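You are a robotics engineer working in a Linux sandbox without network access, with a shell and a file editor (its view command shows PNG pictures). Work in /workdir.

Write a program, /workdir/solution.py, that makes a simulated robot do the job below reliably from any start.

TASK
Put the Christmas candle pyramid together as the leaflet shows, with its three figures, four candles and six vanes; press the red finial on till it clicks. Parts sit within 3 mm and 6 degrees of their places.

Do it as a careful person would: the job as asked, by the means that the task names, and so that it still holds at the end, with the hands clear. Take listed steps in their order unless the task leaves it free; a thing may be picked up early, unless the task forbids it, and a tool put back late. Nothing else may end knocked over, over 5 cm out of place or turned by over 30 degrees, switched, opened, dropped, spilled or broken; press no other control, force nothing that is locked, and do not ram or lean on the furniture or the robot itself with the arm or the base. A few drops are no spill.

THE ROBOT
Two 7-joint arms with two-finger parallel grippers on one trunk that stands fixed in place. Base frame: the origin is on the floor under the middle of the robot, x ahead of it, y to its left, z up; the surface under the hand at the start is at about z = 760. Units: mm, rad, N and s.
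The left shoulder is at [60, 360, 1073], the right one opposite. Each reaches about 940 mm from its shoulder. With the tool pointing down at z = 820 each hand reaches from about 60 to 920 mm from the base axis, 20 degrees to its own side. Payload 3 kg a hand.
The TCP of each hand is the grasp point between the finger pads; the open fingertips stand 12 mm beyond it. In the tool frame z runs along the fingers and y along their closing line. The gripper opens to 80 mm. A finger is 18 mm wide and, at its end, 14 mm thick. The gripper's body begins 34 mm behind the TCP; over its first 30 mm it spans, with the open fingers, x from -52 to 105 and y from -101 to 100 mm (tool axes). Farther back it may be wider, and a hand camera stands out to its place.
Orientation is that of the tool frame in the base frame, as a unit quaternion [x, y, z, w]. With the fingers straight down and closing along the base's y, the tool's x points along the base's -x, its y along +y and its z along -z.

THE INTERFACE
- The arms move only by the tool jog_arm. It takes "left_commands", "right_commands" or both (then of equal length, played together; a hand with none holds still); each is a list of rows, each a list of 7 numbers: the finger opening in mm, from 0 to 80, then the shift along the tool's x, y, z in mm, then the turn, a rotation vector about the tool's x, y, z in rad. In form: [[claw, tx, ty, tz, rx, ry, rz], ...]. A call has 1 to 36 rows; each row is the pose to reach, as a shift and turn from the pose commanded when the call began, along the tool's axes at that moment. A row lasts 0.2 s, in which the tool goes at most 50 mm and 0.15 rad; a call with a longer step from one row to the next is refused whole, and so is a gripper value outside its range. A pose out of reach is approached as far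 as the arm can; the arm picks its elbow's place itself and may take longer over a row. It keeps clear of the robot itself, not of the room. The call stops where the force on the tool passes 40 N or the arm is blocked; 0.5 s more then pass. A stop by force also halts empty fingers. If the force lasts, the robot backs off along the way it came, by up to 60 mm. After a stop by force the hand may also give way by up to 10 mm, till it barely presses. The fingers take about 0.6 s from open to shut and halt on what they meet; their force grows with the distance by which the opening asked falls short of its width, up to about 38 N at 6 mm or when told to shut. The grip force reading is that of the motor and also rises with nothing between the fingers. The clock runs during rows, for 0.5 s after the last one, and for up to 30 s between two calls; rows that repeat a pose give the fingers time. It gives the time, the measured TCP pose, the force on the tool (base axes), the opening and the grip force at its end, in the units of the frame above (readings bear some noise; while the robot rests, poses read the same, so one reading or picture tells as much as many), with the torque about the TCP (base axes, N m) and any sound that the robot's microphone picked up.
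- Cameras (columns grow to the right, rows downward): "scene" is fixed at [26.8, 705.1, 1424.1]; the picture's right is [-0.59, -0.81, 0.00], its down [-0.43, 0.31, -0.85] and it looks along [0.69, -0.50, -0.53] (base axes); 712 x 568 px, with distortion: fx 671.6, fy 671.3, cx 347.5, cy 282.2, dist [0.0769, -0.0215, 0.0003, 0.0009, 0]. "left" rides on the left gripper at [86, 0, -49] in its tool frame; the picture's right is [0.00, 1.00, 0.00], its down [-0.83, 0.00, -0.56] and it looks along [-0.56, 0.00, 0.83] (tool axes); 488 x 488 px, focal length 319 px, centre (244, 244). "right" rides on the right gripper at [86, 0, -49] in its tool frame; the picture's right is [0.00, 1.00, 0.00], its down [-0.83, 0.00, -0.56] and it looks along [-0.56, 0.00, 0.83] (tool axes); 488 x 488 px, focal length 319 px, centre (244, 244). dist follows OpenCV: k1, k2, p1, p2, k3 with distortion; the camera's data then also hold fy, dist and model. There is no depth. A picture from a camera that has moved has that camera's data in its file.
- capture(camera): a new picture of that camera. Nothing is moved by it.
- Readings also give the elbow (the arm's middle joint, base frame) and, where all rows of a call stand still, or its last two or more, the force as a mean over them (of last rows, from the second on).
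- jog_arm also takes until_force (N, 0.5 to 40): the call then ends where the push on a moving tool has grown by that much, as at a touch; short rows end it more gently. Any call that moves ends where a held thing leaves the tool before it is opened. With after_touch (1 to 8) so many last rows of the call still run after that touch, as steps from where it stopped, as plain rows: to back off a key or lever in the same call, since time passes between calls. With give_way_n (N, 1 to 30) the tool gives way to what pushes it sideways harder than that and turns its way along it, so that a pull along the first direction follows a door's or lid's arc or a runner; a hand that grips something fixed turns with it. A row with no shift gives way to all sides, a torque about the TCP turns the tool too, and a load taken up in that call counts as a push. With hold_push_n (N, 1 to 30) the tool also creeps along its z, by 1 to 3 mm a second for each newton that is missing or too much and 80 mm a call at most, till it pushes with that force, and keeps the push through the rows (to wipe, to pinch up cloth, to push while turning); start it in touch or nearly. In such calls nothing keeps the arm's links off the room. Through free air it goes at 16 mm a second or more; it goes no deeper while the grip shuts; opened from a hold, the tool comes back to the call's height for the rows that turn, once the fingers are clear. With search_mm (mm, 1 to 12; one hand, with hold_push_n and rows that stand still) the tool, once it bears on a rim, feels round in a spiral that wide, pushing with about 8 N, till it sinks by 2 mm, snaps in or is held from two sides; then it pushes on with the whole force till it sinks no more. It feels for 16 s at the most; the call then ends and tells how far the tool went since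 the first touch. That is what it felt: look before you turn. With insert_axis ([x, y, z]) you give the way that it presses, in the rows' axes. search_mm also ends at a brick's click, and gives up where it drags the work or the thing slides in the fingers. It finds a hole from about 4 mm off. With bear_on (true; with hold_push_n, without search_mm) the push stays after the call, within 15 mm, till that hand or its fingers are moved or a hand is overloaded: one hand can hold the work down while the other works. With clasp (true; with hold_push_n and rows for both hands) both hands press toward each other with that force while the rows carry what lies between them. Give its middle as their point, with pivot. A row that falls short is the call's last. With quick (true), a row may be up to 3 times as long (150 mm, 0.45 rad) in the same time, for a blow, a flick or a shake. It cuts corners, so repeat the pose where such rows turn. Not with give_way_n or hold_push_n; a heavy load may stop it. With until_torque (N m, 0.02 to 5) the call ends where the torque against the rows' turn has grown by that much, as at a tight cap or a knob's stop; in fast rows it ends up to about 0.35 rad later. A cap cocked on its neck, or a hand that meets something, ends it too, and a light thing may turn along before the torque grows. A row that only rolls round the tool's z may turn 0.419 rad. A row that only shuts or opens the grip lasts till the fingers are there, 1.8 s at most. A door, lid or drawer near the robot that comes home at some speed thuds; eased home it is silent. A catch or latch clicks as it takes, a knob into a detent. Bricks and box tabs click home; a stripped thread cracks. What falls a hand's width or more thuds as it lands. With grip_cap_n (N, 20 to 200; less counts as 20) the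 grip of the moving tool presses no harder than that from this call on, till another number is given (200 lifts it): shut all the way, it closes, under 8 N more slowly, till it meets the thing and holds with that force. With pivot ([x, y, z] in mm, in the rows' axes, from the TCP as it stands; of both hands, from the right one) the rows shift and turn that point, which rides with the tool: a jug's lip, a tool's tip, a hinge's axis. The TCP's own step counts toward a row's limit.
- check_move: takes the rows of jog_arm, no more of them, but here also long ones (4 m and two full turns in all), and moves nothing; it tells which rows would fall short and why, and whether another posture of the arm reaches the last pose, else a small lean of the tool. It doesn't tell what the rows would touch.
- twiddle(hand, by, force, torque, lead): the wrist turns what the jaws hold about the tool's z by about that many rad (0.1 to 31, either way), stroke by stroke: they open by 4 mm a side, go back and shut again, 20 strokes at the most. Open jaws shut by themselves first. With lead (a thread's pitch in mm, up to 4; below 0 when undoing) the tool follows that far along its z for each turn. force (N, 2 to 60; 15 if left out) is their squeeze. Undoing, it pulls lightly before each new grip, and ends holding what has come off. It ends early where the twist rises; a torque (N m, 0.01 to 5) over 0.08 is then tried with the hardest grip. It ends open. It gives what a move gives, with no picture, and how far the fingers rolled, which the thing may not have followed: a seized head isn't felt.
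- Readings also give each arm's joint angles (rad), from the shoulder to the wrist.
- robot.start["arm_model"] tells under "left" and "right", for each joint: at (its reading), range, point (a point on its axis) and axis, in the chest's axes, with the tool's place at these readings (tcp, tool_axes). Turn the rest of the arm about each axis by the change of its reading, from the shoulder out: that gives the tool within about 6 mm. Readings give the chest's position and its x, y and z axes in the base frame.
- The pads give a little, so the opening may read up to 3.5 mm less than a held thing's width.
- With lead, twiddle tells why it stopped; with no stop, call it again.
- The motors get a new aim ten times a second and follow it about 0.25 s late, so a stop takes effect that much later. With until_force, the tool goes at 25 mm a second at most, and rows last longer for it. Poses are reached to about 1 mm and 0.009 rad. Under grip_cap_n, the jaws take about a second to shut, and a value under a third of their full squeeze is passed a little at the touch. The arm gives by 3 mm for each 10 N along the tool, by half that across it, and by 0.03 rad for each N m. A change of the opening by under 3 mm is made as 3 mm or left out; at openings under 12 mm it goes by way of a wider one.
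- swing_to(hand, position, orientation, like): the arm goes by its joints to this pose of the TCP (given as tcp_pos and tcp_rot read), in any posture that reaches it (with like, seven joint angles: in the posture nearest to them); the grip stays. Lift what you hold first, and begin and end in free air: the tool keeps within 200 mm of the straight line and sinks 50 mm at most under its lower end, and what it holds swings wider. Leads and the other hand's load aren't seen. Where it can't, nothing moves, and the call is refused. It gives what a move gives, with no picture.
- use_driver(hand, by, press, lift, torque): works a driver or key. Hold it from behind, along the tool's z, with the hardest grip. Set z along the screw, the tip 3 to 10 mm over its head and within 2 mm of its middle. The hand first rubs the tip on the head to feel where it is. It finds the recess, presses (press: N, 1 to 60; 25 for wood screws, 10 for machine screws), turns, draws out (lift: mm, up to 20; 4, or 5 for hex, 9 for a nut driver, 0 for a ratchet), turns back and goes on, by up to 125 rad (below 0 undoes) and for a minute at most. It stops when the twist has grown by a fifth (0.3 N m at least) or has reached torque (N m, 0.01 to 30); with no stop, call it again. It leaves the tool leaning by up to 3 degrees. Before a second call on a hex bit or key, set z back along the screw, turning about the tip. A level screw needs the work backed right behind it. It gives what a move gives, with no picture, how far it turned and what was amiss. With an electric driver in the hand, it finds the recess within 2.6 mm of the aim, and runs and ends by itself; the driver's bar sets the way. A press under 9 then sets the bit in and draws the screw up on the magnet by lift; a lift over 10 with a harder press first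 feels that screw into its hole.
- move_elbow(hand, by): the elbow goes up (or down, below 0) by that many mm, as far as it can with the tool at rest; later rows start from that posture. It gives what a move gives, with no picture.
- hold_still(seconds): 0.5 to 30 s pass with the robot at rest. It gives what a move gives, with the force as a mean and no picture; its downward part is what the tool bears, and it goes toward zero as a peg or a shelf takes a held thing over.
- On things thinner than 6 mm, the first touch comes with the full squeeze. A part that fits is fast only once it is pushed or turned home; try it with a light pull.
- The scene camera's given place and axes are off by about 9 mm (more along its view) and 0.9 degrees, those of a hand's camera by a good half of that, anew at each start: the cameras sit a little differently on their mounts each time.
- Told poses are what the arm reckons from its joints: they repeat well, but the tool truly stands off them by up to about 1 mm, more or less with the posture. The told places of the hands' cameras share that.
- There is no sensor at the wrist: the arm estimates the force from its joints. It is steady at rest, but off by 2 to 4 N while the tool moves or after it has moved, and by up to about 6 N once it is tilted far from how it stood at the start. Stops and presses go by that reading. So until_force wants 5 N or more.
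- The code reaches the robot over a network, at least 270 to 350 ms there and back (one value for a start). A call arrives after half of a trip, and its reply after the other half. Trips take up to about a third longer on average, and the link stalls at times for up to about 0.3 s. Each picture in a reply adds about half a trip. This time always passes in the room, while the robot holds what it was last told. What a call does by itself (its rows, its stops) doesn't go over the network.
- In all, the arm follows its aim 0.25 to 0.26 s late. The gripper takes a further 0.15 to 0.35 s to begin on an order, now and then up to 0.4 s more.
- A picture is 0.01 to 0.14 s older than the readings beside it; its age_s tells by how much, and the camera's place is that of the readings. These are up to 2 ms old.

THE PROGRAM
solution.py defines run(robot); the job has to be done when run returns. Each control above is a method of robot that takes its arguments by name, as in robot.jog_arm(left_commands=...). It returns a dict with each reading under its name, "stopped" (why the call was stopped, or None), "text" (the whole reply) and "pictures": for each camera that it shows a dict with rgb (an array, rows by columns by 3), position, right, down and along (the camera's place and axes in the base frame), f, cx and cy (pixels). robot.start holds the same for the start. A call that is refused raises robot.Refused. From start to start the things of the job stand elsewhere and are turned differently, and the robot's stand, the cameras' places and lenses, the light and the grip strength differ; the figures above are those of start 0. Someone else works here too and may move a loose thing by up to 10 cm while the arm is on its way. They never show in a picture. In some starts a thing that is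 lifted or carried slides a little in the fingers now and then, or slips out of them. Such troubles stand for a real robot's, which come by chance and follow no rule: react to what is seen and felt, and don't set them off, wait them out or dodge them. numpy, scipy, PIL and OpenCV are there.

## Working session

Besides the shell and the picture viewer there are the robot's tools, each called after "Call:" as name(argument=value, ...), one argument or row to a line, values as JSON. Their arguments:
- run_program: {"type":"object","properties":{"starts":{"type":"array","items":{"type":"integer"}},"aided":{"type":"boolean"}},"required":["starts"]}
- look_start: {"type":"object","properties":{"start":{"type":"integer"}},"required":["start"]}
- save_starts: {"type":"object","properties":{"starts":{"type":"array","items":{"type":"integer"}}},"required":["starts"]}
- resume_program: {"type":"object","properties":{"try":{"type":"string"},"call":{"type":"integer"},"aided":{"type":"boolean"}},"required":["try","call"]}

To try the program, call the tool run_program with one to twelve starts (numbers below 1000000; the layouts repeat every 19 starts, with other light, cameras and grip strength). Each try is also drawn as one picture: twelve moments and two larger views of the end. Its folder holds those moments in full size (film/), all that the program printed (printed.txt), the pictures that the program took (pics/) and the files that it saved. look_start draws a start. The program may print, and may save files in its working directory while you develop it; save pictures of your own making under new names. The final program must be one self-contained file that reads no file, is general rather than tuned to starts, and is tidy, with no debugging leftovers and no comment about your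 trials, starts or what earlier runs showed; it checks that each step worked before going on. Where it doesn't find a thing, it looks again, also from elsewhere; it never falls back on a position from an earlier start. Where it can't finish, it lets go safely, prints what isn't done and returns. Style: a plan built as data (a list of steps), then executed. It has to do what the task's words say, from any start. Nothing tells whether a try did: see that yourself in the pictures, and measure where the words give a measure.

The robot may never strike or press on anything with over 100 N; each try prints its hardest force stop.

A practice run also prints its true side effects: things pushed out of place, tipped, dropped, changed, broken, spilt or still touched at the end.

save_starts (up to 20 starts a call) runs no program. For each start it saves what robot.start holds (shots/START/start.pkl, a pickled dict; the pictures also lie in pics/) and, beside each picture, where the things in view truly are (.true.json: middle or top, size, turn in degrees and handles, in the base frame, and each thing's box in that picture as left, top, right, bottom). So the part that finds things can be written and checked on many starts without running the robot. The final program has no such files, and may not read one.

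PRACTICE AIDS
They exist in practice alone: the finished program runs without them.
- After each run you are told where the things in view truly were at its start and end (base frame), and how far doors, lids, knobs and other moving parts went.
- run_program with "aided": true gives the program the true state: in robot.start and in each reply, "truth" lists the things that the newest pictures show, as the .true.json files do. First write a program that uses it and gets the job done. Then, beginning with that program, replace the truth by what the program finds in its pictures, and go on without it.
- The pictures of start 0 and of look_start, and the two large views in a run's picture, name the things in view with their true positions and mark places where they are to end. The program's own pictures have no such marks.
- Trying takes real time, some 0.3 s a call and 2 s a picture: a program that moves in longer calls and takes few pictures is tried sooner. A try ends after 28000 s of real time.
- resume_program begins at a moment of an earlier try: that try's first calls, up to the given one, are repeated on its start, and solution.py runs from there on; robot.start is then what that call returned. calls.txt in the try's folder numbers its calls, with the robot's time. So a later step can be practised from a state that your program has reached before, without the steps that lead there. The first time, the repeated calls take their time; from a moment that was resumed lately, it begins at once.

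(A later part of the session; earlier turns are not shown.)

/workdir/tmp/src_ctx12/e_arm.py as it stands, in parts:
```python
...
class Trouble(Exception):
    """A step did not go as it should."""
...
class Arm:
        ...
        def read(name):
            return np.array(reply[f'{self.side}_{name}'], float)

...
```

View /workdir/tmp/a.png

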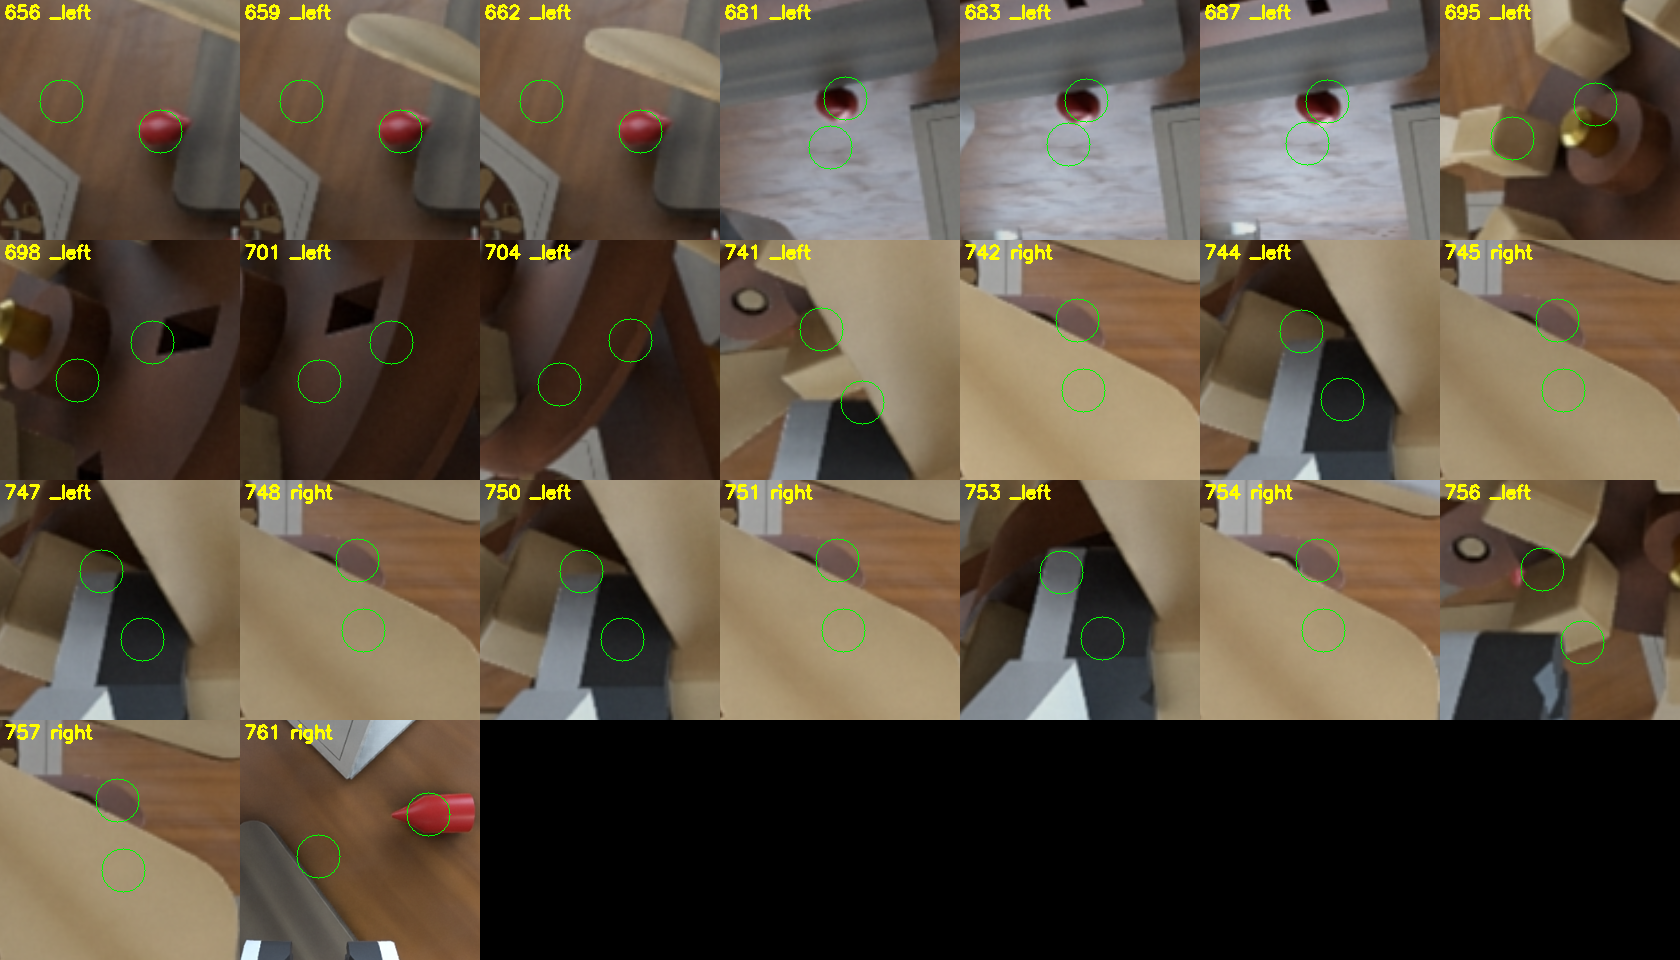

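Call:
run_program(
  starts=[125,133,134],
  aided=false,
)

```text
start 125: the program ran to its end; ended at 1059 s after 565 calls; force stops 0; side effects: none; picture: runs/039_start125/film.png
truly, at the start (base frame, mm): pyramid base middle [770.0, 20.0, 776.0], turned -90.0 degrees; pyramid turntable middle [700.0, 250.0, 785.0], turned -90.0 degrees; pyramid spindle middle [848.0, 413.0, 874.0], turned -90.0 degrees; little bear middle [716.0, 373.0, 786.0], turned 30.0 degrees; little spruce middle [790.0, 424.0, 803.0], turned 74.0 degrees; little spruce middle [601.0, 150.0, 793.0], turned 79.0 degrees; turned pillar middle [848.0, 457.0, 849.0], turned -90.0 degrees; turned pillar middle [848.0, 369.0, 849.0], turned -90.0 degrees; cross beam middle [655.0, -434.0, 776.0], turned -121.0 degrees; pyramid candle middle [848.0, 325.0, 807.0], turned -90.0 degrees; pyramid candle middle [848.0, 281.0, 807.0], turned -90.0 degrees; pyramid candle middle [848.0, 237.0, 807.0], turned -90.0 degrees; pyramid candle middle [848.0, 193.0, 807.0], turned -90.0 degrees; rotor hub middle [680.0, -274.0, 783.0], turned 77.0 degrees; rotor vane middle [587.0, -64.0, 772.0], turned -129.0 degrees; rotor vane middle [826.0, -160.0, 783.0], turned -55.0 degrees
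truly, at the end (base frame, mm): pyramid base middle [770.0, 20.0, 776.0], turned -90.0 degrees; pyramid turntable middle [770.0, 20.0, 797.0], turned 30.0 degrees; pyramid spindle middle [770.0, 20.0, 870.0], turned -143.0 degrees; little bear middle [716.0, 373.0, 786.0], turned 30.0 degrees; little spruce middle [790.0, 424.0, 803.0], turned 74.0 degrees; little spruce middle [601.0, 150.0, 793.0], turned 79.0 degrees; turned pillar middle [770.0, 98.0, 843.0], turned -131.0 degrees; turned pillar middle [770.0, -58.0, 843.0], turned -147.0 degrees; cross beam middle [770.0, 20.0, 914.0], turned -90.0 degrees; pyramid candle middle [848.0, 325.0, 807.0], turned -90.0 degrees; pyramid candle middle [848.0, 281.0, 807.0], turned -90.0 degrees; pyramid candle middle [848.0, 237.0, 807.0], turned -90.0 degrees; pyramid candle middle [848.0, 193.0, 807.0], turned -90.0 degrees; rotor hub middle [770.0, 20.0, 951.0], turned 23.0 degrees; rotor vane middle [778.0, 87.0, 957.0], turned 83.0 degrees; rotor vane middle [824.0, -20.0, 957.0], turned -37.0 degrees
put a vane on the hub: the fingers stopped 21 mm short and 18 mm wide at the vane
FAILED at step 26 Trouble('the finial lies otherwise than planned for')
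calls 565 sim 1059.3 real 1290 cpu 199 MB 365

start 133: the program ran to its end; ended at 1352 s after 442 calls; force stops 0; side effects: pyr beam on the floor; picture: runs/039_start133/film.png
truly, at the start (base frame, mm): pyramid base middle [770.0, 120.0, 776.0], turned -90.0 degrees; pyramid turntable middle [700.0, 350.0, 785.0], turned -90.0 degrees; pyramid spindle middle [848.0, 513.0, 874.0], turned -90.0 degrees; little bear middle [791.0, 492.0, 786.0], turned -11.0 degrees; little spruce middle [571.0, 406.0, 793.0], turned -41.0 degrees; little spruce middle [711.0, 443.0, 803.0], turned -23.0 degrees; turned pillar middle [848.0, 557.0, 849.0], turned -90.0 degrees; turned pillar middle [848.0, 469.0, 849.0], turned -90.0 degrees; cross beam middle [636.0, -262.0, 776.0], turned 107.0 degrees; pyramid candle middle [848.0, 425.0, 807.0], turned -90.0 degrees; pyramid candle middle [848.0, 381.0, 807.0], turned -90.0 degrees; pyramid candle middle [848.0, 337.0, 807.0], turned -90.0 degrees; pyramid candle middle [848.0, 293.0, 807.0], turned -90.0 degrees; rotor hub middle [630.0, -90.0, 783.0], turned -82.0 degrees; rotor vane middle [814.0, -53.0, 789.0], turned -2.0 degrees; rotor vane middle [813.0, -104.0, 789.0], turned -2.0 degrees
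truly, at the end (base frame, mm): pyramid base middle [770.0, 120.0, 776.0], turned -90.0 degrees; pyramid turntable middle [771.0, 120.0, 797.0], turned 30.0 degrees; pyramid spindle middle [770.0, 120.0, 870.0], turned -134.0 degrees; little bear middle [791.0, 492.0, 786.0], turned -11.0 degrees; little spruce middle [571.0, 406.0, 793.0], turned -41.0 degrees; little spruce middle [711.0, 443.0, 803.0], turned -23.0 degrees; turned pillar middle [770.0, 198.0, 843.0], turned -153.0 degrees; turned pillar middle [770.0, 42.0, 843.0], turned -143.0 degrees; cross beam middle [458.0, 106.0, 6.0], turned 171.0 degrees; pyramid candle middle [848.0, 425.0, 807.0], turned -90.0 degrees; pyramid candle middle [848.0, 381.0, 807.0], turned -90.0 degrees; pyramid candle middle [848.0, 337.0, 807.0], turned -90.0 degrees; pyramid candle middle [848.0, 293.0, 807.0], turned -90.0 degrees; rotor hub middle [628.0, -90.0, 783.0], turned -82.0 degrees; rotor vane middle [813.0, -54.0, 788.0], turned -1.0 degrees; rotor vane middle [811.0, -105.0, 788.0], turned -1.0 degrees
put a beam on the base: the left hand was stopped: stopped in row 3 (left hand): the force on the tool changed by as much as was asked; the commanded pose now lies on the row's line, as far along as the tool got
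put a beam on the base: the beam had to be put down, as there was no way on with this grip
put a beam on the base: a beam was not found
put a beam on the base: a beam was not found
FAILED at step 8 Trouble('it could not put a beam on the base')
calls 442 sim 1352.0 real 2861 cpu 1887 MB 777

start 134: the program ran to its end; ended at 1053 s after 615 calls; force stops 0; side effects: none; picture: runs/039_start134/film.png
truly, at the start (base frame, mm): pyramid base middle [770.0, -30.0, 776.0], turned -90.0 degrees; pyramid turntable middle [700.0, 200.0, 785.0], turned -90.0 degrees; pyramid spindle middle [848.0, 363.0, 874.0], turned -90.0 degrees; little bear middle [799.0, 390.0, 786.0], turned -15.0 degrees; little spruce middle [796.0, 271.0, 803.0], turned -102.0 degrees; little spruce middle [691.0, 295.0, 803.0], turned -2.0 degrees; turned pillar middle [848.0, 407.0, 849.0], turned -90.0 degrees; turned pillar middle [848.0, 319.0, 849.0], turned -90.0 degrees; cross beam middle [631.0, -423.0, 776.0], turned 90.0 degrees; pyramid candle middle [848.0, 275.0, 807.0], turned -90.0 degrees; pyramid candle middle [848.0, 231.0, 807.0], turned -90.0 degrees; pyramid candle middle [848.0, 187.0, 807.0], turned -90.0 degrees; pyramid candle middle [848.0, 143.0, 807.0], turned -90.0 degrees; rotor hub middle [673.0, -236.0, 783.0], turned -88.0 degrees; rotor vane middle [807.0, -213.0, 789.0], turned 2.0 degrees; rotor vane middle [809.0, -264.0, 789.0], turned 2.0 degrees
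truly, at the end (base frame, mm): pyramid base middle [770.0, -30.0, 776.0], turned -90.0 degrees; pyramid turntable middle [770.0, -30.0, 797.0], turned 29.0 degrees; pyramid spindle middle [770.0, -30.0, 870.0], turned -120.0 degrees; little bear middle [799.0, 390.0, 786.0], turned -15.0 degrees; little spruce middle [796.0, 271.0, 803.0], turned -102.0 degrees; little spruce middle [691.0, 295.0, 803.0], turned -2.0 degrees; turned pillar middle [770.0, 48.0, 843.0], turned -106.0 degrees; turned pillar middle [770.0, -108.0, 843.0], turned -134.0 degrees; cross beam middle [770.0, -31.0, 914.0], turned 90.0 degrees; pyramid candle middle [848.0, 275.0, 807.0], turned -90.0 degrees; pyramid candle middle [848.0, 231.0, 807.0], turned -90.0 degrees; pyramid candle middle [848.0, 187.0, 807.0], turned -90.0 degrees; pyramid candle middle [848.0, 143.0, 807.0], turned -90.0 degrees; rotor hub middle [770.0, -29.0, 951.0], turned -29.0 degrees; rotor vane middle [712.0, -64.0, 957.0], turned -149.0 degrees; rotor vane middle [711.0, 4.0, 957.0], turned 151.0 degrees
ALL STEPS DONE
calls 615 sim 1053.3 real 1299 cpu 179 MB 385
```

```bash
cd /workdir; for s in 125 134; do echo == $s; awk '/CHECKPOINT 16/{f=1} f' runs/039_start$s/log.txt | grep -E "track (spindle|finial)|FORCED|PRINT|STOP|CHECKPOINT (17|26|27|29)" | cut -c1-170; done; echo == 133; awk '/CHECKPOINT 8 /{f=1} f' runs/039_start133/log.txt | grep -v "choose NONE" | head -48 | cut -c1-210
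```

```text
== 125
 533   981s   track spindle  0.69 n11 [769.64  20.18 765.21] yaw -92.5 tilt 0.6 on host [  -2.39   -1.34 -172.27   -0.4     0.75    4.06]
 533   981s CHECKPOINT 17 call 533 real 1214
 535   992s   track finial  0.69 n3 [770.05  18.71 963.54] yaw -91.4 tilt 0.9
 537   994s   track finial  0.67 n3 [769.74  18.72 963.85] yaw -92.2 tilt 0.5
 540  1000s FORCED LEAN 0 l[w19 o35 at [-2  0 25] lean 20 az 139]
 546  1010s   track spindle  0.7 n2 [769.6   20.31 765.27] yaw -92.3 tilt 0.5 on host [  -0.89   -0.23 -172.55   -0.12    0.41    3.94]
 559  1038s CHECKPOINT 26 call 559 real 1275
 562  1054s   track finial  0.74 n3 [767.88  19.69 965.72] yaw -88.5 tilt 1.5
 564  1057s   track finial  0.7 n3 [768.63  18.75 964.3 ] yaw -81.1 tilt 0.7
 565  1059s PRINT FAILED at step 26 Trouble('the finial lies otherwise than planned for')
 565  1059s PRINT calls 565 sim 1059.3 real 1290 cpu 199 MB 365
== 134
 565   942s   track spindle  0.69 n11 [769.28 -31.38 765.2 ] yaw -99.1 tilt 0.1 on host [  -0.14   -0.94 -172.6    -0.37   -0.07   -2.8 ]
 565   942s CHECKPOINT 17 call 565 real 1188
 569   957s   track finial  0.73 n2 [769.19 -30.35 963.44] yaw -98.4 tilt 0.1
 571   959s   track finial  0.73 n2 [769.18 -30.78 963.53] yaw -97.8 tilt 0.5
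 574   965s FORCED LEAN 180 r[w19 o35 at [-2  0 25] lean 20 az 201]
 579   974s   track spindle  0.74 n2 [768.98 -30.99 765.23] yaw -99.3 tilt 0.2 on host [   1.13   -0.66 -172.43   -0.34   -0.31   -2.74]
 589   996s CHECKPOINT 26 call 589 real 1237
 591  1002s   track finial  0.73 n2 [769.19 -30.23 963.6 ] yaw -97.3 tilt 0.1
 593  1004s   track finial  0.76 n2 [769.07 -30.2  963.58] yaw -96.3 tilt 0.3
 596  1010s FORCED LEAN 360 r[w19 o35 at [-2  0 25] lean 20 az 201]
 608  1031s CHECKPOINT 27 call 608 real 1278
 614  1043s   track spindle  0.63 n11 [768.61 -30.97 765.37] yaw -99.2 tilt 0.2 on host [   0.23    0.69 -172.76    0.03    0.13  -10.4 ]
 614  1043s CHECKPOINT 29 call 614 real 1293
 615  1053s PRINT ALL STEPS DONE
 615  1053s PRINT calls 615 sim 1053.3 real 1299 cpu 179 MB 385
== 133
 178   328s CHECKPOINT 8 call 178 real 429
 178   328s choose beam cost 4.3 [ 634.83 -261.91  770.06] yaw -73.3 tilt 0.1 l[w28 o44 at [-61   0  14] lean 10 az 106]  -> l[w28 o44 at [-61   0  14] lean 10 az 90]
 179   333s     r swing  tcp [ 500.5 -439.8 1079.4] q [-0.2  -0.31  0.01  2.38  0.01  1.06 -0.19] d 2.4 err 0.01 late 0.8 w 80.0  
 180   335s     l swing  tcp [ 694.9  204.2 1070. ] q [ 0.21  0.24  0.01  1.79  0.12  0.97 -0.66] d 0.3 err 0.02 late 0.2 w 35.9  
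 181   338s     l swing  tcp [ 615.2 -197.3  832. ] q [ 0.33  1.13  0.71  1.18 -0.69  0.91 -0.23] d 0.9 err 0.01 late 0.1 w 35.9  
 182   338s   track beam  0.77 n2 [ 635.65 -263.22  768.87] yaw -73.5 tilt 2.1
 183   340s     l jog_arm 5  tcp [ 617.9 -201.9  804.3] F [-0.6  0.4  1. ] w 43.9 
 184   340s   track beam  0.74 n2 [ 635.92 -263.58  768.81] yaw -73.4 tilt 2.5
 185   343s     l jog_arm 5 {'until_force': 10} tcp [ 619.6 -205.7  785.1] F [-1.7  2.5  4. ] w 43.7 
 186   344s     l jog_arm 1  tcp [ 620.3 -205.5  784.9] F [1.3 0.3 1.4] w 27.1 
 187   346s     l jog_arm 5  tcp [ 617.7 -204.2  822.4] F [ 0.   0.1 -0.5] w 27.1 
 188   346s   track beam  0.73 n2 in hand [ 1.77 -0.11 -0.04 -1.33  0.51  0.59]
 188   346s choose beam cost 0.7 [ 634.69 -260.73  807.17] yaw -73.6 tilt 1.3 inhand  -> l[w28 o44 at [-59   0  15] lean 11 az 83]
 189   349s     l swing L tcp [ 649.   -20.6 1003.8] q [ 0.23  0.56  0.41  1.51 -0.17  1.1  -0.79] d 0.6 err 0.01 late 0.5 w 27.1  
 190   351s     l swing L tcp [ 769.8  177.9 1017.8] q [ 0.21  0.63  0.    1.3   0.2   1.2  -1.42] d 0.6 err 0.01 late -0.1 w 27.1  
 191   356s     r swing  tcp [652.5  44.3 929.5] q [ 0.26  0.6   0.24  1.98  2.51  1.01 -0.65] d 2.5 err 0.00 late 0.0 w 80.0  
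 192   357s     r swing  tcp [723.3  44.  929.6] q [ 0.27  0.74  0.21  1.72  2.41  0.93 -0.53] d 0.3 err 0.01 late 0.0 w 80.0  
 194   357s   track beam  0.83 n2 in hand [ 1.75 -0.24 -0.05 -1.88  0.55  0.68] on host [ -0.05   0.13 242.52   0.49   0.15   0.23]
 195   362s     l jog_arm 13 {'until_force': 10} tcp [771.2 178.  956.6] F [ 0.4 -0.3  2.4] w 27.0 
 197   362s   track beam  0.82 n7 in hand [ 2.46  0.21  0.58  1.52 -9.66 -0.61] on host [  1.67   2.31 192.72  -3.58 -10.52   1.11]
 198   367s     l jog_arm 7 {'until_force': 10} tcp [770.4 179.1 956.4] F [ 2.5 -1.5  1. ] w 27.1 
 200   367s   track beam  0.79 n7 in hand [  3.98   0.16   0.93   1.71 -19.96  -1.01] on host [ -1.16   1.59 192.77  -0.35 -10.39   0.95]
 201   372s     l jog_arm 7 {'until_force': 10} tcp [771.3 178.9 956.7] F [4.1 0.2 0.4] w 27.4 
 203   372s   track beam  0.78 n7 in hand [  4.75   0.36   2.35   4.28 -30.54  -1.01] on host [ -2.04   1.96 192.06  -2.59 -10.7    0.12]
 204   376s     l jog_arm 7 {'until_force': 10} tcp [770.  179.4 956.3] F [3.5 1.2 1.4] w 27.5 
 206   376s   track beam  0.61 n12 in hand [  3.99   0.11   5.3    4.3  -42.42  -1.66] on host [ -2.71   1.94 191.23  -0.21 -11.66   0.68]
 207   382s     l jog_arm 8 {'until_force': 10} tcp [769.1 179.4 957.7] F [ 4.7 -0.4  1.1] w 27.6 
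 209   382s   track beam  0.75 n7 in hand [  3.15  -0.05   7.18   4.08 -53.9   -2.63] on host [ -3.6    1.39 192.07   0.1  -11.54   0.93]
 210   387s     l jog_arm 14 {'until_force': 7} tcp [770.8 178.8 958.2] F [1.5 0.7 0.1] w 27.4 STOP stopped in row 7 (left hand): the force on the tool changed by as much as was asked; the commanded pose now li
 211   388s     l jog_arm 7 {'until_force': 10} tcp [771.4 178.3 958.6] F [ 0.3  1.9 -0.6] w 27.4 STOP stopped in row 3 (left hand): the force on the tool changed by as much as was asked; the commanded pose now
 211   388s PRINT put a beam on the base: the left hand was stopped: stopped in row 3 (left hand): the force on the tool changed by as much as was asked; the commanded pose now lies on the row's line, as far al
 212   415s     l jog_arm 8 {'until_force': 14} tcp [769.4 169.7 994.9] F [-0.9  2.2 -1.4] w 27.2 
 213   417s     l jog_arm 5 {'until_force': 14} tcp [ 768.9  169.  1016.1] F [-0.2 -0.1 -1.2] w 27.2 
 214   419s     l swing L tcp [ 756.1  181.5 1025.6] q [ 0.42  0.5  -0.05  1.58 -0.72  1.01 -1.31] d 0.5 err 0.01 late 0.1 w 27.2  
 215   420s     l swing L tcp [ 725.9  170.6 1026.9] q [ 0.35  0.35  0.02  1.81 -0.82  0.8  -1.42] d 0.2 err 0.01 late 0.0 w 27.2  
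 216   422s     l swing L tcp [ 677.4  152.8 1025. ] q [ 0.33  0.21  0.04  2.05 -0.92  0.58 -1.52] d 0.2 err 0.03 late -0.1 w 27.2  
 217   423s     l swing L tcp [ 611.5  133.9 1015.5] q [ 0.31  0.07  0.06  2.29 -1.01  0.36 -1.64] d 0.2 err 0.07 late -0.1 w 27.2  
 218   425s     l swing L tcp [528.9 119.8 999.7] q [ 0.31 -0.08  0.07  2.52 -1.15  0.15 -1.7 ] d 0.2 err 0.13 late -0.1 w 27.2  
 219   427s     l swing L tcp [600.2 119.7 889.9] q [ 0.09  0.36  0.24  2.19 -1.81  0.18 -1.15] d 0.7 err 0.02 late -0.1 w 27.2  
 220   434s     l jog_arm 32 {'until_force': 6} tcp [600.2 118.9 778.6] F [-1.4  0.6  2.2] w 27.0 STOP stopped in row 31 (left hand): the force on the tool changed by as much as was asked; the commanded pose no
 221   438s     l jog_arm 13  tcp [600.  120.4 889.5] F [-0.6  0.5 -0.3] w 52.0  heard: thud
 221   438s PRINT put a beam on the base: the beam had to be put down, as there was no way on with this grip
 222   440s     l swing  tcp [528.7 120.2 998.8] q [ 0.1  -0.08  0.28  2.53 -1.09  0.15 -1.76] d 0.7 err 0.06 late -0.2 w 52.0  
 223   443s     l swing  tcp [593.8 181.8 898.3] q [ 0.08  0.45  0.19  1.88  0.17  1.15 -1.19] d 1.3 err 0.02 late -0.0 w 52.0  
 225   448s     l swing  tcp [481.2 106.2 905.7] q [ 0.17  0.08  0.38  2.49 -0.33  0.48  1.09] d 2.3 err 0.08 late 0.3 w 52.0  
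 226   448s   track beam LOST 0.18 n3 [545.71 118.52 768.1 ] yaw 179.8 tilt 6.9
 227   451s     l swing  tcp [ 500.8  440.5 1079.9] q [-0.17 -0.3  -0.01  2.38 -0.01  1.07 -0.18] d 1.3 err 0.02 late 0.4 w 52.0  
 228   455s     r swing  tcp [ 500.7 -440.4 1079.9] q [-0.2  -0.3   0.02  2.38  0.01  1.07 -0.19] d 2.4 err 0.02 late -0.1 w 80.0  
```

```bash
cd /workdir; cat dev.json; grep -n "troubles" src/j_job.py; grep -n "abs(x) / 50" src/*.py; cat build.sh; cat src/j_job.py
```

```text
{"lean":1,"skip":[2,3,4,5,9,10,11,12,18,19,20,21,22,23,24,27]}
267:    troubles, lost = 0, None
277:            troubles += 4 if lost else 1
279:            if troubles > step.patience:
src/c_parts.py:165:    grips=sum((pinches(shift(x, 0, 11), 28, SLIGHT, abs(x) / 50) for x in range(-60, 61, 15)), []))
#!/bin/bash
# usage: build.sh [final]
cd /workdir
cat src/a_geom.py src/b_fit.py src/c_parts.py src/d_find.py src/e_arm.py src/f_room.py $(ls src/g_*.py src/h_*.py src/i_*.py src/j_*.py 2>/dev/null) > eng.py
if [ "$1" = final ]; then cp eng.py solution.py; else (cat eng.py src/z_dev.py; echo "CFG = $(cat dev.json)") > solution.py; fi


# ---------------------------------------------------------------- the job

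class Put:
    """Parts of some kind go straight down into the seats of their host, so deep.

    A part has to be lined up within so many mm; mouth is the height over the seat at which it is watched.
    It may end so many mm short and degrees askew, and needs a firm push over the last mm of its snap.
    Before that it may have to pass over guides, each at some height, from as high as rise."""

    def __init__(self, kind, host, seats, depth, within, mouth=None, askew=4.5, snap=0.0, guides=None, rise=None):
        self.kind, self.host, self.seats, self.depth, self.within = kind, host, seats, depth, within
        self.mouth, self.guides, self.rise = mouth or depth + 3, guides or {}, rise or depth + HOVER
        self.askew, self.snap, self.short, self.tries = askew, snap, 2.3, 3
        self.name, self.needed, self.patience = f'put a {kind.name} on the {host.name}', True, 6 + 2 * len(seats)

    def occupants(self, bench):
        """Each seat in the base frame, and the part that is in it or None."""
        host = bench.all_of(self.host)[0]
        return [(seat, next((thing for thing in riders_of(bench, host) if thing.kind is self.kind and
                             np.linalg.norm(apply(seat, thing.shape.middle) - thing.middle) < 19), None))
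                for seat in host.pose @ np.array(self.seats)]

    def free_seats(self, bench):
        return [seat for seat, thing in self.occupants(bench) if not thing]

    def loose(self, bench):
        return [thing for thing in bench.all_of(self.kind) if not thing.parent]

    def fits(self, thing, seat):
        return shortfall(thing, seat) <= self.short + self.depth / 50 and misfit(thing, seat)[1] <= self.askew

    def check(self, bench):
        """A part that seems to sit badly is looked at again; it counts as loose while it does."""
        host = bench.all_of(self.host)[0]
        for k, (seat, thing) in enumerate([] if self.snap else self.occupants(bench)):
            if thing and not self.fits(thing, seat):
                track(look_closer(bench, thing.middle, 30, 170, 3, [thing]), [thing, host])
                seat = host.pose @ self.seats[k]
                if not self.fits(thing, seat):
                    thing.put(None, thing.pose)
                    raise Trouble('the {} sits {:.1f} mm and {:.0f} degrees off'.format(thing.kind.name, *misfit(thing, seat)))
            for other in [] if thing else self.loose(bench):
                if self.fits(other, seat):
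                    seat_in(other, host, seat)

    def choose(self, bench, things, count=0):
        """The best way to a free seat; those that are easy to reach are saved for the awkward parts that come last."""
        seats, middle = self.free_seats(bench), bench.all_of(BASE)[0].middle
        ease = [1.5 + 1.5 * unit((seat[:3, 3] - middle)[:2]) @ (-0.77, 0.64) for seat in seats]
        return choose(bench, things, seats, self.rise, np.subtract(ease, min(ease)), count)

    def turn_host(self, bench, things):
        """Turns the hub if that brings a free seat to where it can be reached; tells whether it did."""
        host = bench.all_of(self.host)[0]
        for degrees in (60, -60, 120, -120, 180) if self.host is HUB and riders_of(bench, host) else ():
            with supposing(host, host.parent, host.pose @ turn('z', degrees)):
                way = self.choose(bench, things)
            if way:
                turn_by(bench, host, np.clip(degrees, -60, 60))
                return True
        return False

    def fetch(self, bench):
        """Picks up a part; one that sits badly in a seat comes first."""
        things, seats = self.loose(bench), self.free_seats(bench)
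        things = [thing for thing in things if any(distance(thing.pose, seat) < 20 for seat in seats)] or things
        way = self.choose(bench, things)
        if way or not self.turn_host(bench, things):
            way = way or self.kind is VANE and self.choose(bench, things, 30000)
            hold = way[1] if way else choose_any(bench, things)
            if not hold:
                search_for(bench, RANDOM.choice(things))
                raise Trouble(f'the {self.kind.name} could not be picked up as it seemed to lie')
            with trying(hold):
                pick(bench, hold)

    def deliver(self, bench, thing):
        """Puts the held part in, or else passes it on or lays it down for a better grip."""
        way, seats = self.choose(bench, [thing]), self.free_seats(bench)
        if way and not way[2]:
            with trying(way[3]):
                return place(bench, way[3], self, bench.all_of(self.host)[0])
        for detour in (choose_relay, choose_detour) if self.kind is VANE else (choose_detour, choose_relay):
            way = way or detour(bench, thing, seats, self.rise)
        if way:
            with trying(*way[2] or way[3:]):
                hand_over(bench, *way[2]) if way[2] else put_down(bench, way[3])
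        elif not self.turn_host(bench, [thing]):
            set_down(bench, thing.parent)
            raise Lost(thing, 'had to be put down, as there was no way on with this grip')

    def advance(self, bench):
        """Does the next thing toward this step; tells whether it is done."""
        self.check(bench)
        if not self.free_seats(bench):
            return True
        held = [arm.held for arm in bench.arms if arm.held]
        self.deliver(bench, held[0]) if held else self.fetch(bench)
        return False


class Turn:
    """The turntable or the hub is turned to stand as the leaflet shows it."""

    def __init__(self, kind):
        self.kind, self.name, self.needed, self.patience = kind, f'turn the {kind.name} as drawn', False, 2

    def advance(self, bench):
        host, base = bench.all_of(self.kind)[0], bench.all_of(BASE)[0]
        degrees = min((yaw_of(inv(host.pose @ spin) @ base.pose) for spin in self.kind.spins), key=abs)
        if abs(degrees) <= 2:
            return True
        turn_by(bench, host, np.clip(degrees, -60, 60))
        return False


class Straighten:
    """The spindle stays leaning once its top has been pushed aside far enough; it is then set upright again."""

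    name, needed, patience = 'set the spindle upright', False, 2

    def advance(self, bench):
        (base,), (spindle,), (hub,), (finial,) = map(bench.all_of, (BASE, SPINDLE, HUB, FINIAL))
        pictures = look_closer(bench, hub.middle + 20 * UP, 50, 220, 2, bench.things)
        try:
            track(pictures, [spindle, hub, finial] + riders_of(bench, hub), nudges=LEANS)
        except Lost as lost:
            raise Trouble('the top of the pyramid was not made out') from lost
        if np.linalg.norm((finial.middle - base.middle)[:2]) < 3.5:
            return True
        set_upright(bench, spindle, finial)
        return False


class LookOver:
    """The whole pyramid is looked at from both sides, so that the later steps can put right what has shifted."""

    name, needed, patience = 'look the pyramid over', False, 1

    def advance(self, bench):
        pictures = []
        for arm in bench.arms:
            bench.park(bench.other(arm))
            for height, elevation in ((50, 20), (190, 45)):
                points = square_round(bench.all_of(BASE)[0].middle + height * UP, 60)
                bench.watch(arm, points, 280, [picture.pose for picture in pictures], but=bench.things, elevation=elevation)
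                pictures.append(bench.look(arm))
        for host in bench.all_of(TURNTABLE) + bench.all_of(HUB):
            with contextlib.suppress(Lost):
                track(pictures, [host] + riders_of(bench, host), nudges=TWISTS)
        for thing in list(bench.things):
            if thing.parent and thing.kind in (SPRUCE, BEAR, CANDLE, VANE):
                try:
                    track(pictures, [thing])
                except Lost:
                    find_again(bench, thing)
        return True


FIGURE_SEATS = [recess @ shift(0, 0, -6) @ turn('z', 90) for recess in RECESSES]
PUT_SPRUCES = [Put(SPRUCE, TURNTABLE, [seat], depth=6, within=0.3) for seat in FIGURE_SEATS[1:]]
PUT_BEAR = Put(BEAR, TURNTABLE, FIGURE_SEATS[:1], depth=6, within=0.3, askew=5)
PUT_CANDLES = [Put(CANDLE, BASE, [CUPS[k] @ shift(0, 0, 0.8)], depth=13.2, within=0.6) for k in (0, 3, 2, 1)]
PUT_VANES = Put(VANE, HUB, SLOTS, depth=14.7, within=0.5, mouth=3, askew=7.5)
TURN_TURNTABLE, STRAIGHTEN = Turn(TURNTABLE), Straighten()
PLAN = [
    Put(TURNTABLE, BASE, [shift(0, 0, 22) @ turn('z', 120)], depth=0, within=0.5),
    Put(SPINDLE, BASE, [shift(0, 0, 6)], depth=46, within=0.9),
    *PUT_SPRUCES,
    TURN_TURNTABLE,
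    PUT_BEAR,
    *[Put(PILLAR, BASE, [seat @ shift(0, 0, -11)], depth=11, within=0.6) for seat in PILLAR_HOLES],
    Put(BEAM, BASE, [shift(0, 0, 148)], depth=11, within=0.3, guides={SPINDLE: 30}, rise=70),
    *PUT_CANDLES,
    Put(HUB, SPINDLE, [shift(0, 0, 172.4)], depth=35.6, within=0.45),
    PUT_VANES,
    Put(FINIAL, SPINDLE, [shift(0, 0, 199)], depth=9, within=0.35, snap=2),
    STRAIGHTEN,
    LookOver(),
    *PUT_SPRUCES, PUT_BEAR, *PUT_CANDLES, PUT_VANES,
    Turn(HUB),
    TURN_TURNTABLE,
    STRAIGHTEN,
]


def set_down(bench, arm):
    """Lays down what a hand holds: as planned if there is a way, and else as it hangs, till it touches."""
    thing = arm.held
    for way in itertools.islice(ways_down(bench, thing), 4):
        if not way[2]:
            with contextlib.suppress(Trouble):
                return put_down(bench, way[3])
    if arm.held:
        bench.clear_off(arm)
        hangs = [turn('z', yaw) @ pose for pose in (pose_of(arm.pose[:3, :3], (0, 0, 0)), DOWN) for yaw in (0, 45, -45, 90, -90)]
        tools = np.array([shift(*spot[:2, 3], TABLE + 130) @ hang for spot in free_spots(bench, thing, thing.kind.lays[0])[:40]
                          for hang in hangs if hang[2, 2] < -0.7]).reshape(-1, 4, 4)
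        space, load, others = bench.space(arm), bench.load(arm), Space(bench.bodies()[1:])
        joints, costs = postures(arm.side, tools)
        for k in np.argsort(costs + np.arange(len(costs)) / 40)[:150]:
            if (costs[k] < np.inf and space.lets_pass(arm.side, joints[k], arm.width, load)
                    and others.hand_gap(shift(0, 0, -100) @ tools[k], arm.width + 25, True) > 0
                    and route(space, arm.side, arm.joints, joints[k], arm.width, load, MARGIN - 6)):
                bench.travel(arm, tools[k], joints[k])
                break
        above = arm.pose
        arm.go((shift(0, 0, TABLE + 5 - above[2, 3]) @ above, 4), until_force=6)
        arm.held = None
        thing.put(None, thing.pose)
        arm.go((above, 10), opening=min(80.0, arm.width + 25))


def find_in_hand(bench, arm):
    """Looks from all sides at a thing that has moved in the fingers; tells whether it was made out."""
    bench.clear_off(arm)
    swings = [turn('y', angle) @ slide for angle in (0, 50, -50, 90, -90) for slide in SLIDES[:2] + SLIDES[4:6]]
    with contextlib.suppress(Trouble):
        pictures = bench.look_round(bench.other(arm), square_round(arm.pose[:3, 3], 25), 170, 2, [arm.held], 20)
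        track(pictures + [bench.look(arm)], [arm.held], bench.arms, SLIDES + swings)
        return True
    return False


def search_for(bench, thing):
    """Searches all round the place where a thing was last seen, with the hands high enough to pass over it."""
    middle, slack, place_in_list = thing.middle, thing.slack if thing.kind is BASE else LOOSE, bench.things.index(thing)
    thing.put(None, thing.pose)
    bench.things.remove(thing)
    try:
        for arm in bench.arms:
            with contextlib.suppress(Trouble):
                bench.clear_off(arm) if arm.held else bench.park(arm)
        bench.fixed.append(STREWN)
        pictures = look_closer(bench, np.r_[middle[:2], TABLE + 20], 100, 280, 3)
        (found,) = seek(bench, pictures, thing.kind, 1, middle[:2] - 140, middle[:2] + 140, thing.kind is not BASE)
        bench.things.remove(found)
        thing.put(None, found.pose, slack=slack)
    finally:
        bench.things.insert(place_in_list, thing)
        bench.fixed = [shape for shape in bench.fixed if shape is not STREWN]
        colour_maps.cache_clear()


def find_again(bench, thing):
    """Looks for a thing in the hand that held it, else where it was last seen, and else all round that place."""
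    arm = thing.parent if thing.parent in bench.arms else None
    if arm and arm.width > 0.7:
        if find_in_hand(bench, arm):
            return
        set_down(bench, arm)
    elif arm:
        arm.held = None
    else:
        before = thing.pose
        with contextlib.suppress(Lost):
            track(look_closer(bench, thing.middle, thing.shape.radius, max(170, 2 * thing.shape.radius), but=[thing]), [thing])
            thing.plainness *= 0.85 if apart(thing.kind, before, thing.pose) < 4 else 1
            return
    search_for(bench, thing)


def carry_out(bench, step):
    """Works at a step till it is done; what is lost on the way is searched for."""
    troubles, lost = 0, None
    for _ in range(12 * step.patience):
        try:
            if lost:
                find_again(bench, lost)
            lost = None
            if step.advance(bench):
                return
        except Trouble as trouble:
            print(f'{step.name}: {trouble}')
            troubles += 4 if lost else 1
            lost = trouble.thing if isinstance(trouble, Lost) else lost
            if troubles > step.patience:
                break
    raise Trouble(f'it could not {step.name}')


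def stand_back(bench):
    for arm in bench.arms:
        with contextlib.suppress(Trouble):
            if arm.held:
                set_down(bench, arm)
        with contextlib.suppress(Trouble):
            bench.park(arm)


def run(robot):
    bench, done = Bench(robot), dict.fromkeys(PLAN, False)
    try:
        survey(bench)
        for step in PLAN:
            done[step] = False
            with contextlib.suppress(*[] if step.needed else [Trouble]):
                carry_out(bench, step)
                done[step] = True
    except Trouble as trouble:
        print(f'Giving up: {trouble}')
    stand_back(bench)
    undone = [step.name for step in done if not done[step]]
    print('Not done: ' + '; '.join(undone) if undone else 'The pyramid is put together.')
```

```bash
cd /workdir; grep -n "def seek" -A32 src/*.py | cut -c1-190; grep -n "class Trouble" -B1 -A14 src/*.py | cut -c1-160; grep -rh "not found\|could not find\|no sign" tries/03[4578]*/printed.txt runs/03[4578]*/printed.txt 2>/dev/null | head; ls -d */ | head -30
```

```text
src/g_survey.py:108:def seek(bench, pictures, kind, count, low, high, fallen=False):
src/g_survey.py-109-    """Adds so many things of a kind between two corners to the bench.
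src/g_survey.py-110-
src/g_survey.py-111-    It looks closer at what is doubtful, and all over the table again for what is missing."""
src/g_survey.py-112-    found, inspected, sweeps = [], [np.zeros(3)], 0
src/g_survey.py-113-    while len(found) < count:
src/g_survey.py-114-        things = candidates(kind, pictures, bench.things, low, high, count - len(found), fallen)
src/g_survey.py-115-        bar = max([SURE] + [thing.score + 0.05 for thing in things[count - len(found):]])
src/g_survey.py-116-        fresh = [thing for thing in things if np.linalg.norm(inspected - thing.middle, axis=1).min() > 30]
src/g_survey.py-117-        sure = [thing for thing in things[:count - len(found)] if thing.score > (bar if thing in fresh else LIKELY)]
src/g_survey.py-118-        doubtful = [thing for thing in fresh if thing.score > DOUBTFUL][:2]
src/g_survey.py-119-        take_in(bench, pictures, sure)
src/g_survey.py-120-        found += sure
src/g_survey.py-121-        if sure:
src/g_survey.py-122-            continue
src/g_survey.py-123-        if doubtful and len(inspected) < 5 * (sweeps + 1):
src/g_survey.py-124-            for thing in doubtful:
src/g_survey.py-125-                pictures += look_closer(bench, thing.middle, thing.shape.radius, max(200, 2 * thing.shape.radius))
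src/g_survey.py-126-                inspected.append(thing.middle)
src/g_survey.py-127-        elif sweeps < 2:
src/g_survey.py-128-            low, high, sweeps = np.minimum(low, (NEAR, -650)), np.maximum(high, (FAR, 750)), sweeps + 1
src/g_survey.py-129-            for arm in bench.arms:
src/g_survey.py-130-                sweep(bench, pictures, arm, np.array(WHOLE_HALF) * mirror(arm.side)[:3])
src/g_survey.py-131-        else:
src/g_survey.py-132-            raise Trouble(f'a {kind.name} was not found')
src/g_survey.py-133-    return found
src/g_survey.py-134-
src/g_survey.py-135-
src/g_survey.py:136:def seek_rack(bench, pictures, rack, offset, low, high):
src/g_survey.py-137-    """Adds a rack to the bench; as a rule it stands on a mat, so far from its middle."""
src/g_survey.py-138-    places = [mat.pose @ spin @ shift(offset, 0, 10) for mat in bench.all_of(MAT) for spin in MAT.spins]
src/g_survey.py-139-    pose, share = max((settle(rack, place, pictures) for place in places), key=lambda found: found[1])
src/g_survey.py-140-    if share > 0.2:
src/g_survey.py-141-        take_in(bench, pictures, [Thing(rack, pose)])
src/g_survey.py-142-    else:
src/g_survey.py-143-        seek(bench, pictures, rack, 1, low, high)
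src/g_survey.py-144-
src/g_survey.py-145-
src/g_survey.py-146-def take_stock(bench, pictures):
src/g_survey.py-147-    y = bench.all_of(BASE)[0].middle[1]
src/g_survey.py-148-    right, left = ((NEAR, y - 600), (FAR, y + 150)), ((NEAR, y - 100), (FAR, y + 600))
src/g_survey.py-149-    seek(bench, pictures, LEAFLET, 1, (850, y - 300), (1200, y + 300))
src/g_survey.py-150-    for corners in (left, right):
src/g_survey.py-151-        seek(bench, pictures, MAT, 1, *corners)
src/g_survey.py-152-    for rack, offset, kit, corners in ((VANE_RACK, 22, RIGHT_KIT, right), (PIN_RACK, 98, LEFT_KIT, left)):
src/g_survey.py-153-        seek_rack(bench, pictures, rack, offset, *corners)
src/g_survey.py-154-        for kind, count in kit:
src/g_survey.py-155-            seek(bench, pictures, kind, count, *corners)
src/g_survey.py-156-
src/g_survey.py-157-
src/g_survey.py-158-def survey(bench):
src/g_survey.py-159-    """Finds all the parts and what holds them."""
src/g_survey.py-160-    pictures = find_base(bench)
src/g_survey.py-161-    for arm, spots in zip(bench.arms[::-1], (RIGHT_SPOTS, LEFT_SPOTS)):
src/g_survey.py-162-        sweep(bench, pictures, arm, np.add(spots, (0, bench.all_of(BASE)[0].middle[1], TABLE)))
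src/g_survey.py-163-    take_stock(bench, pictures)
src/g_survey.py-164-    bench.fixed.remove(UNSEEN)
src/g_survey.py-165-    colour_maps.cache_clear()
src/e_arm.py-112-
src/e_arm.py:113:class Trouble(Exception):
src/e_arm.py-114-    """A step did not go as it should."""
src/e_arm.py-115-
src/e_arm.py-116-
src/e_arm.py-117-class Lost(Trouble):
src/e_arm.py-118-    """A thing is not where it was thought to be."""
src/e_arm.py-119-
src/e_arm.py-120-    def __init__(self, thing, how='is not where it was'):
src/e_arm.py-121-        super().__init__(f'the {thing.kind.name} {how}')
src/e_arm.py-122-        self.thing = thing
src/e_arm.py-123-
src/e_arm.py-124-
src/e_arm.py-125-class Arm:
src/e_arm.py-126-    """One arm. What it holds has it as its parent.
src/e_arm.py-127-
put a hub on the spindle: a hub was not found
put a hub on the spindle: a hub was not found
put a finial on the spindle: a finial was not found
put a finial on the spindle: a finial was not found
pics/
runs/
shots/
src/
start0/
tmp/
```

```bash
cd /workdir; python - <<'E'
import sys; sys.path.insert(0,'/workdir')
from ed import sub
import os
p=lambda f: f if os.path.exists(f) else f
def s(f,a,b):
    t=open('src/'+f).read(); assert t.count(a)==1,(f,a,t.count(a)); open('src/'+f,'w').write(t.replace(a,b))
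s('e_arm.py','''class Lost(Trouble):
''','''class Gone(Trouble):
    """A thing was not found, though the whole table was searched twice."""


class Lost(Trouble):
''')
s('g_survey.py',"raise Trouble(f'a {kind.name} was not found')","raise Gone(f'a {kind.name} was not found')")
s('j_job.py',"            if troubles > step.patience:\n","            if troubles > step.patience or isinstance(trouble, Gone):\n")
s('c_parts.py',"SLIGHT, abs(x) / 50) for x in range(-60, 61, 15)","SLIGHT, (x / 40) ** 2) for x in range(-60, 61, 15)")
E
echo '{}' > dev.json; ./build.sh final; python -c "import solution; print(len(solution.PLAN))"; python -m pyflakes solution.py 2>&1 | head; grep -n "CFG\|open(\|truth" solution.py | head; wc -l solution.py; cp solution.py tmp/final_b.py
```

```text
29
python3.13: No module named pyflakes
2515 solution.py
```

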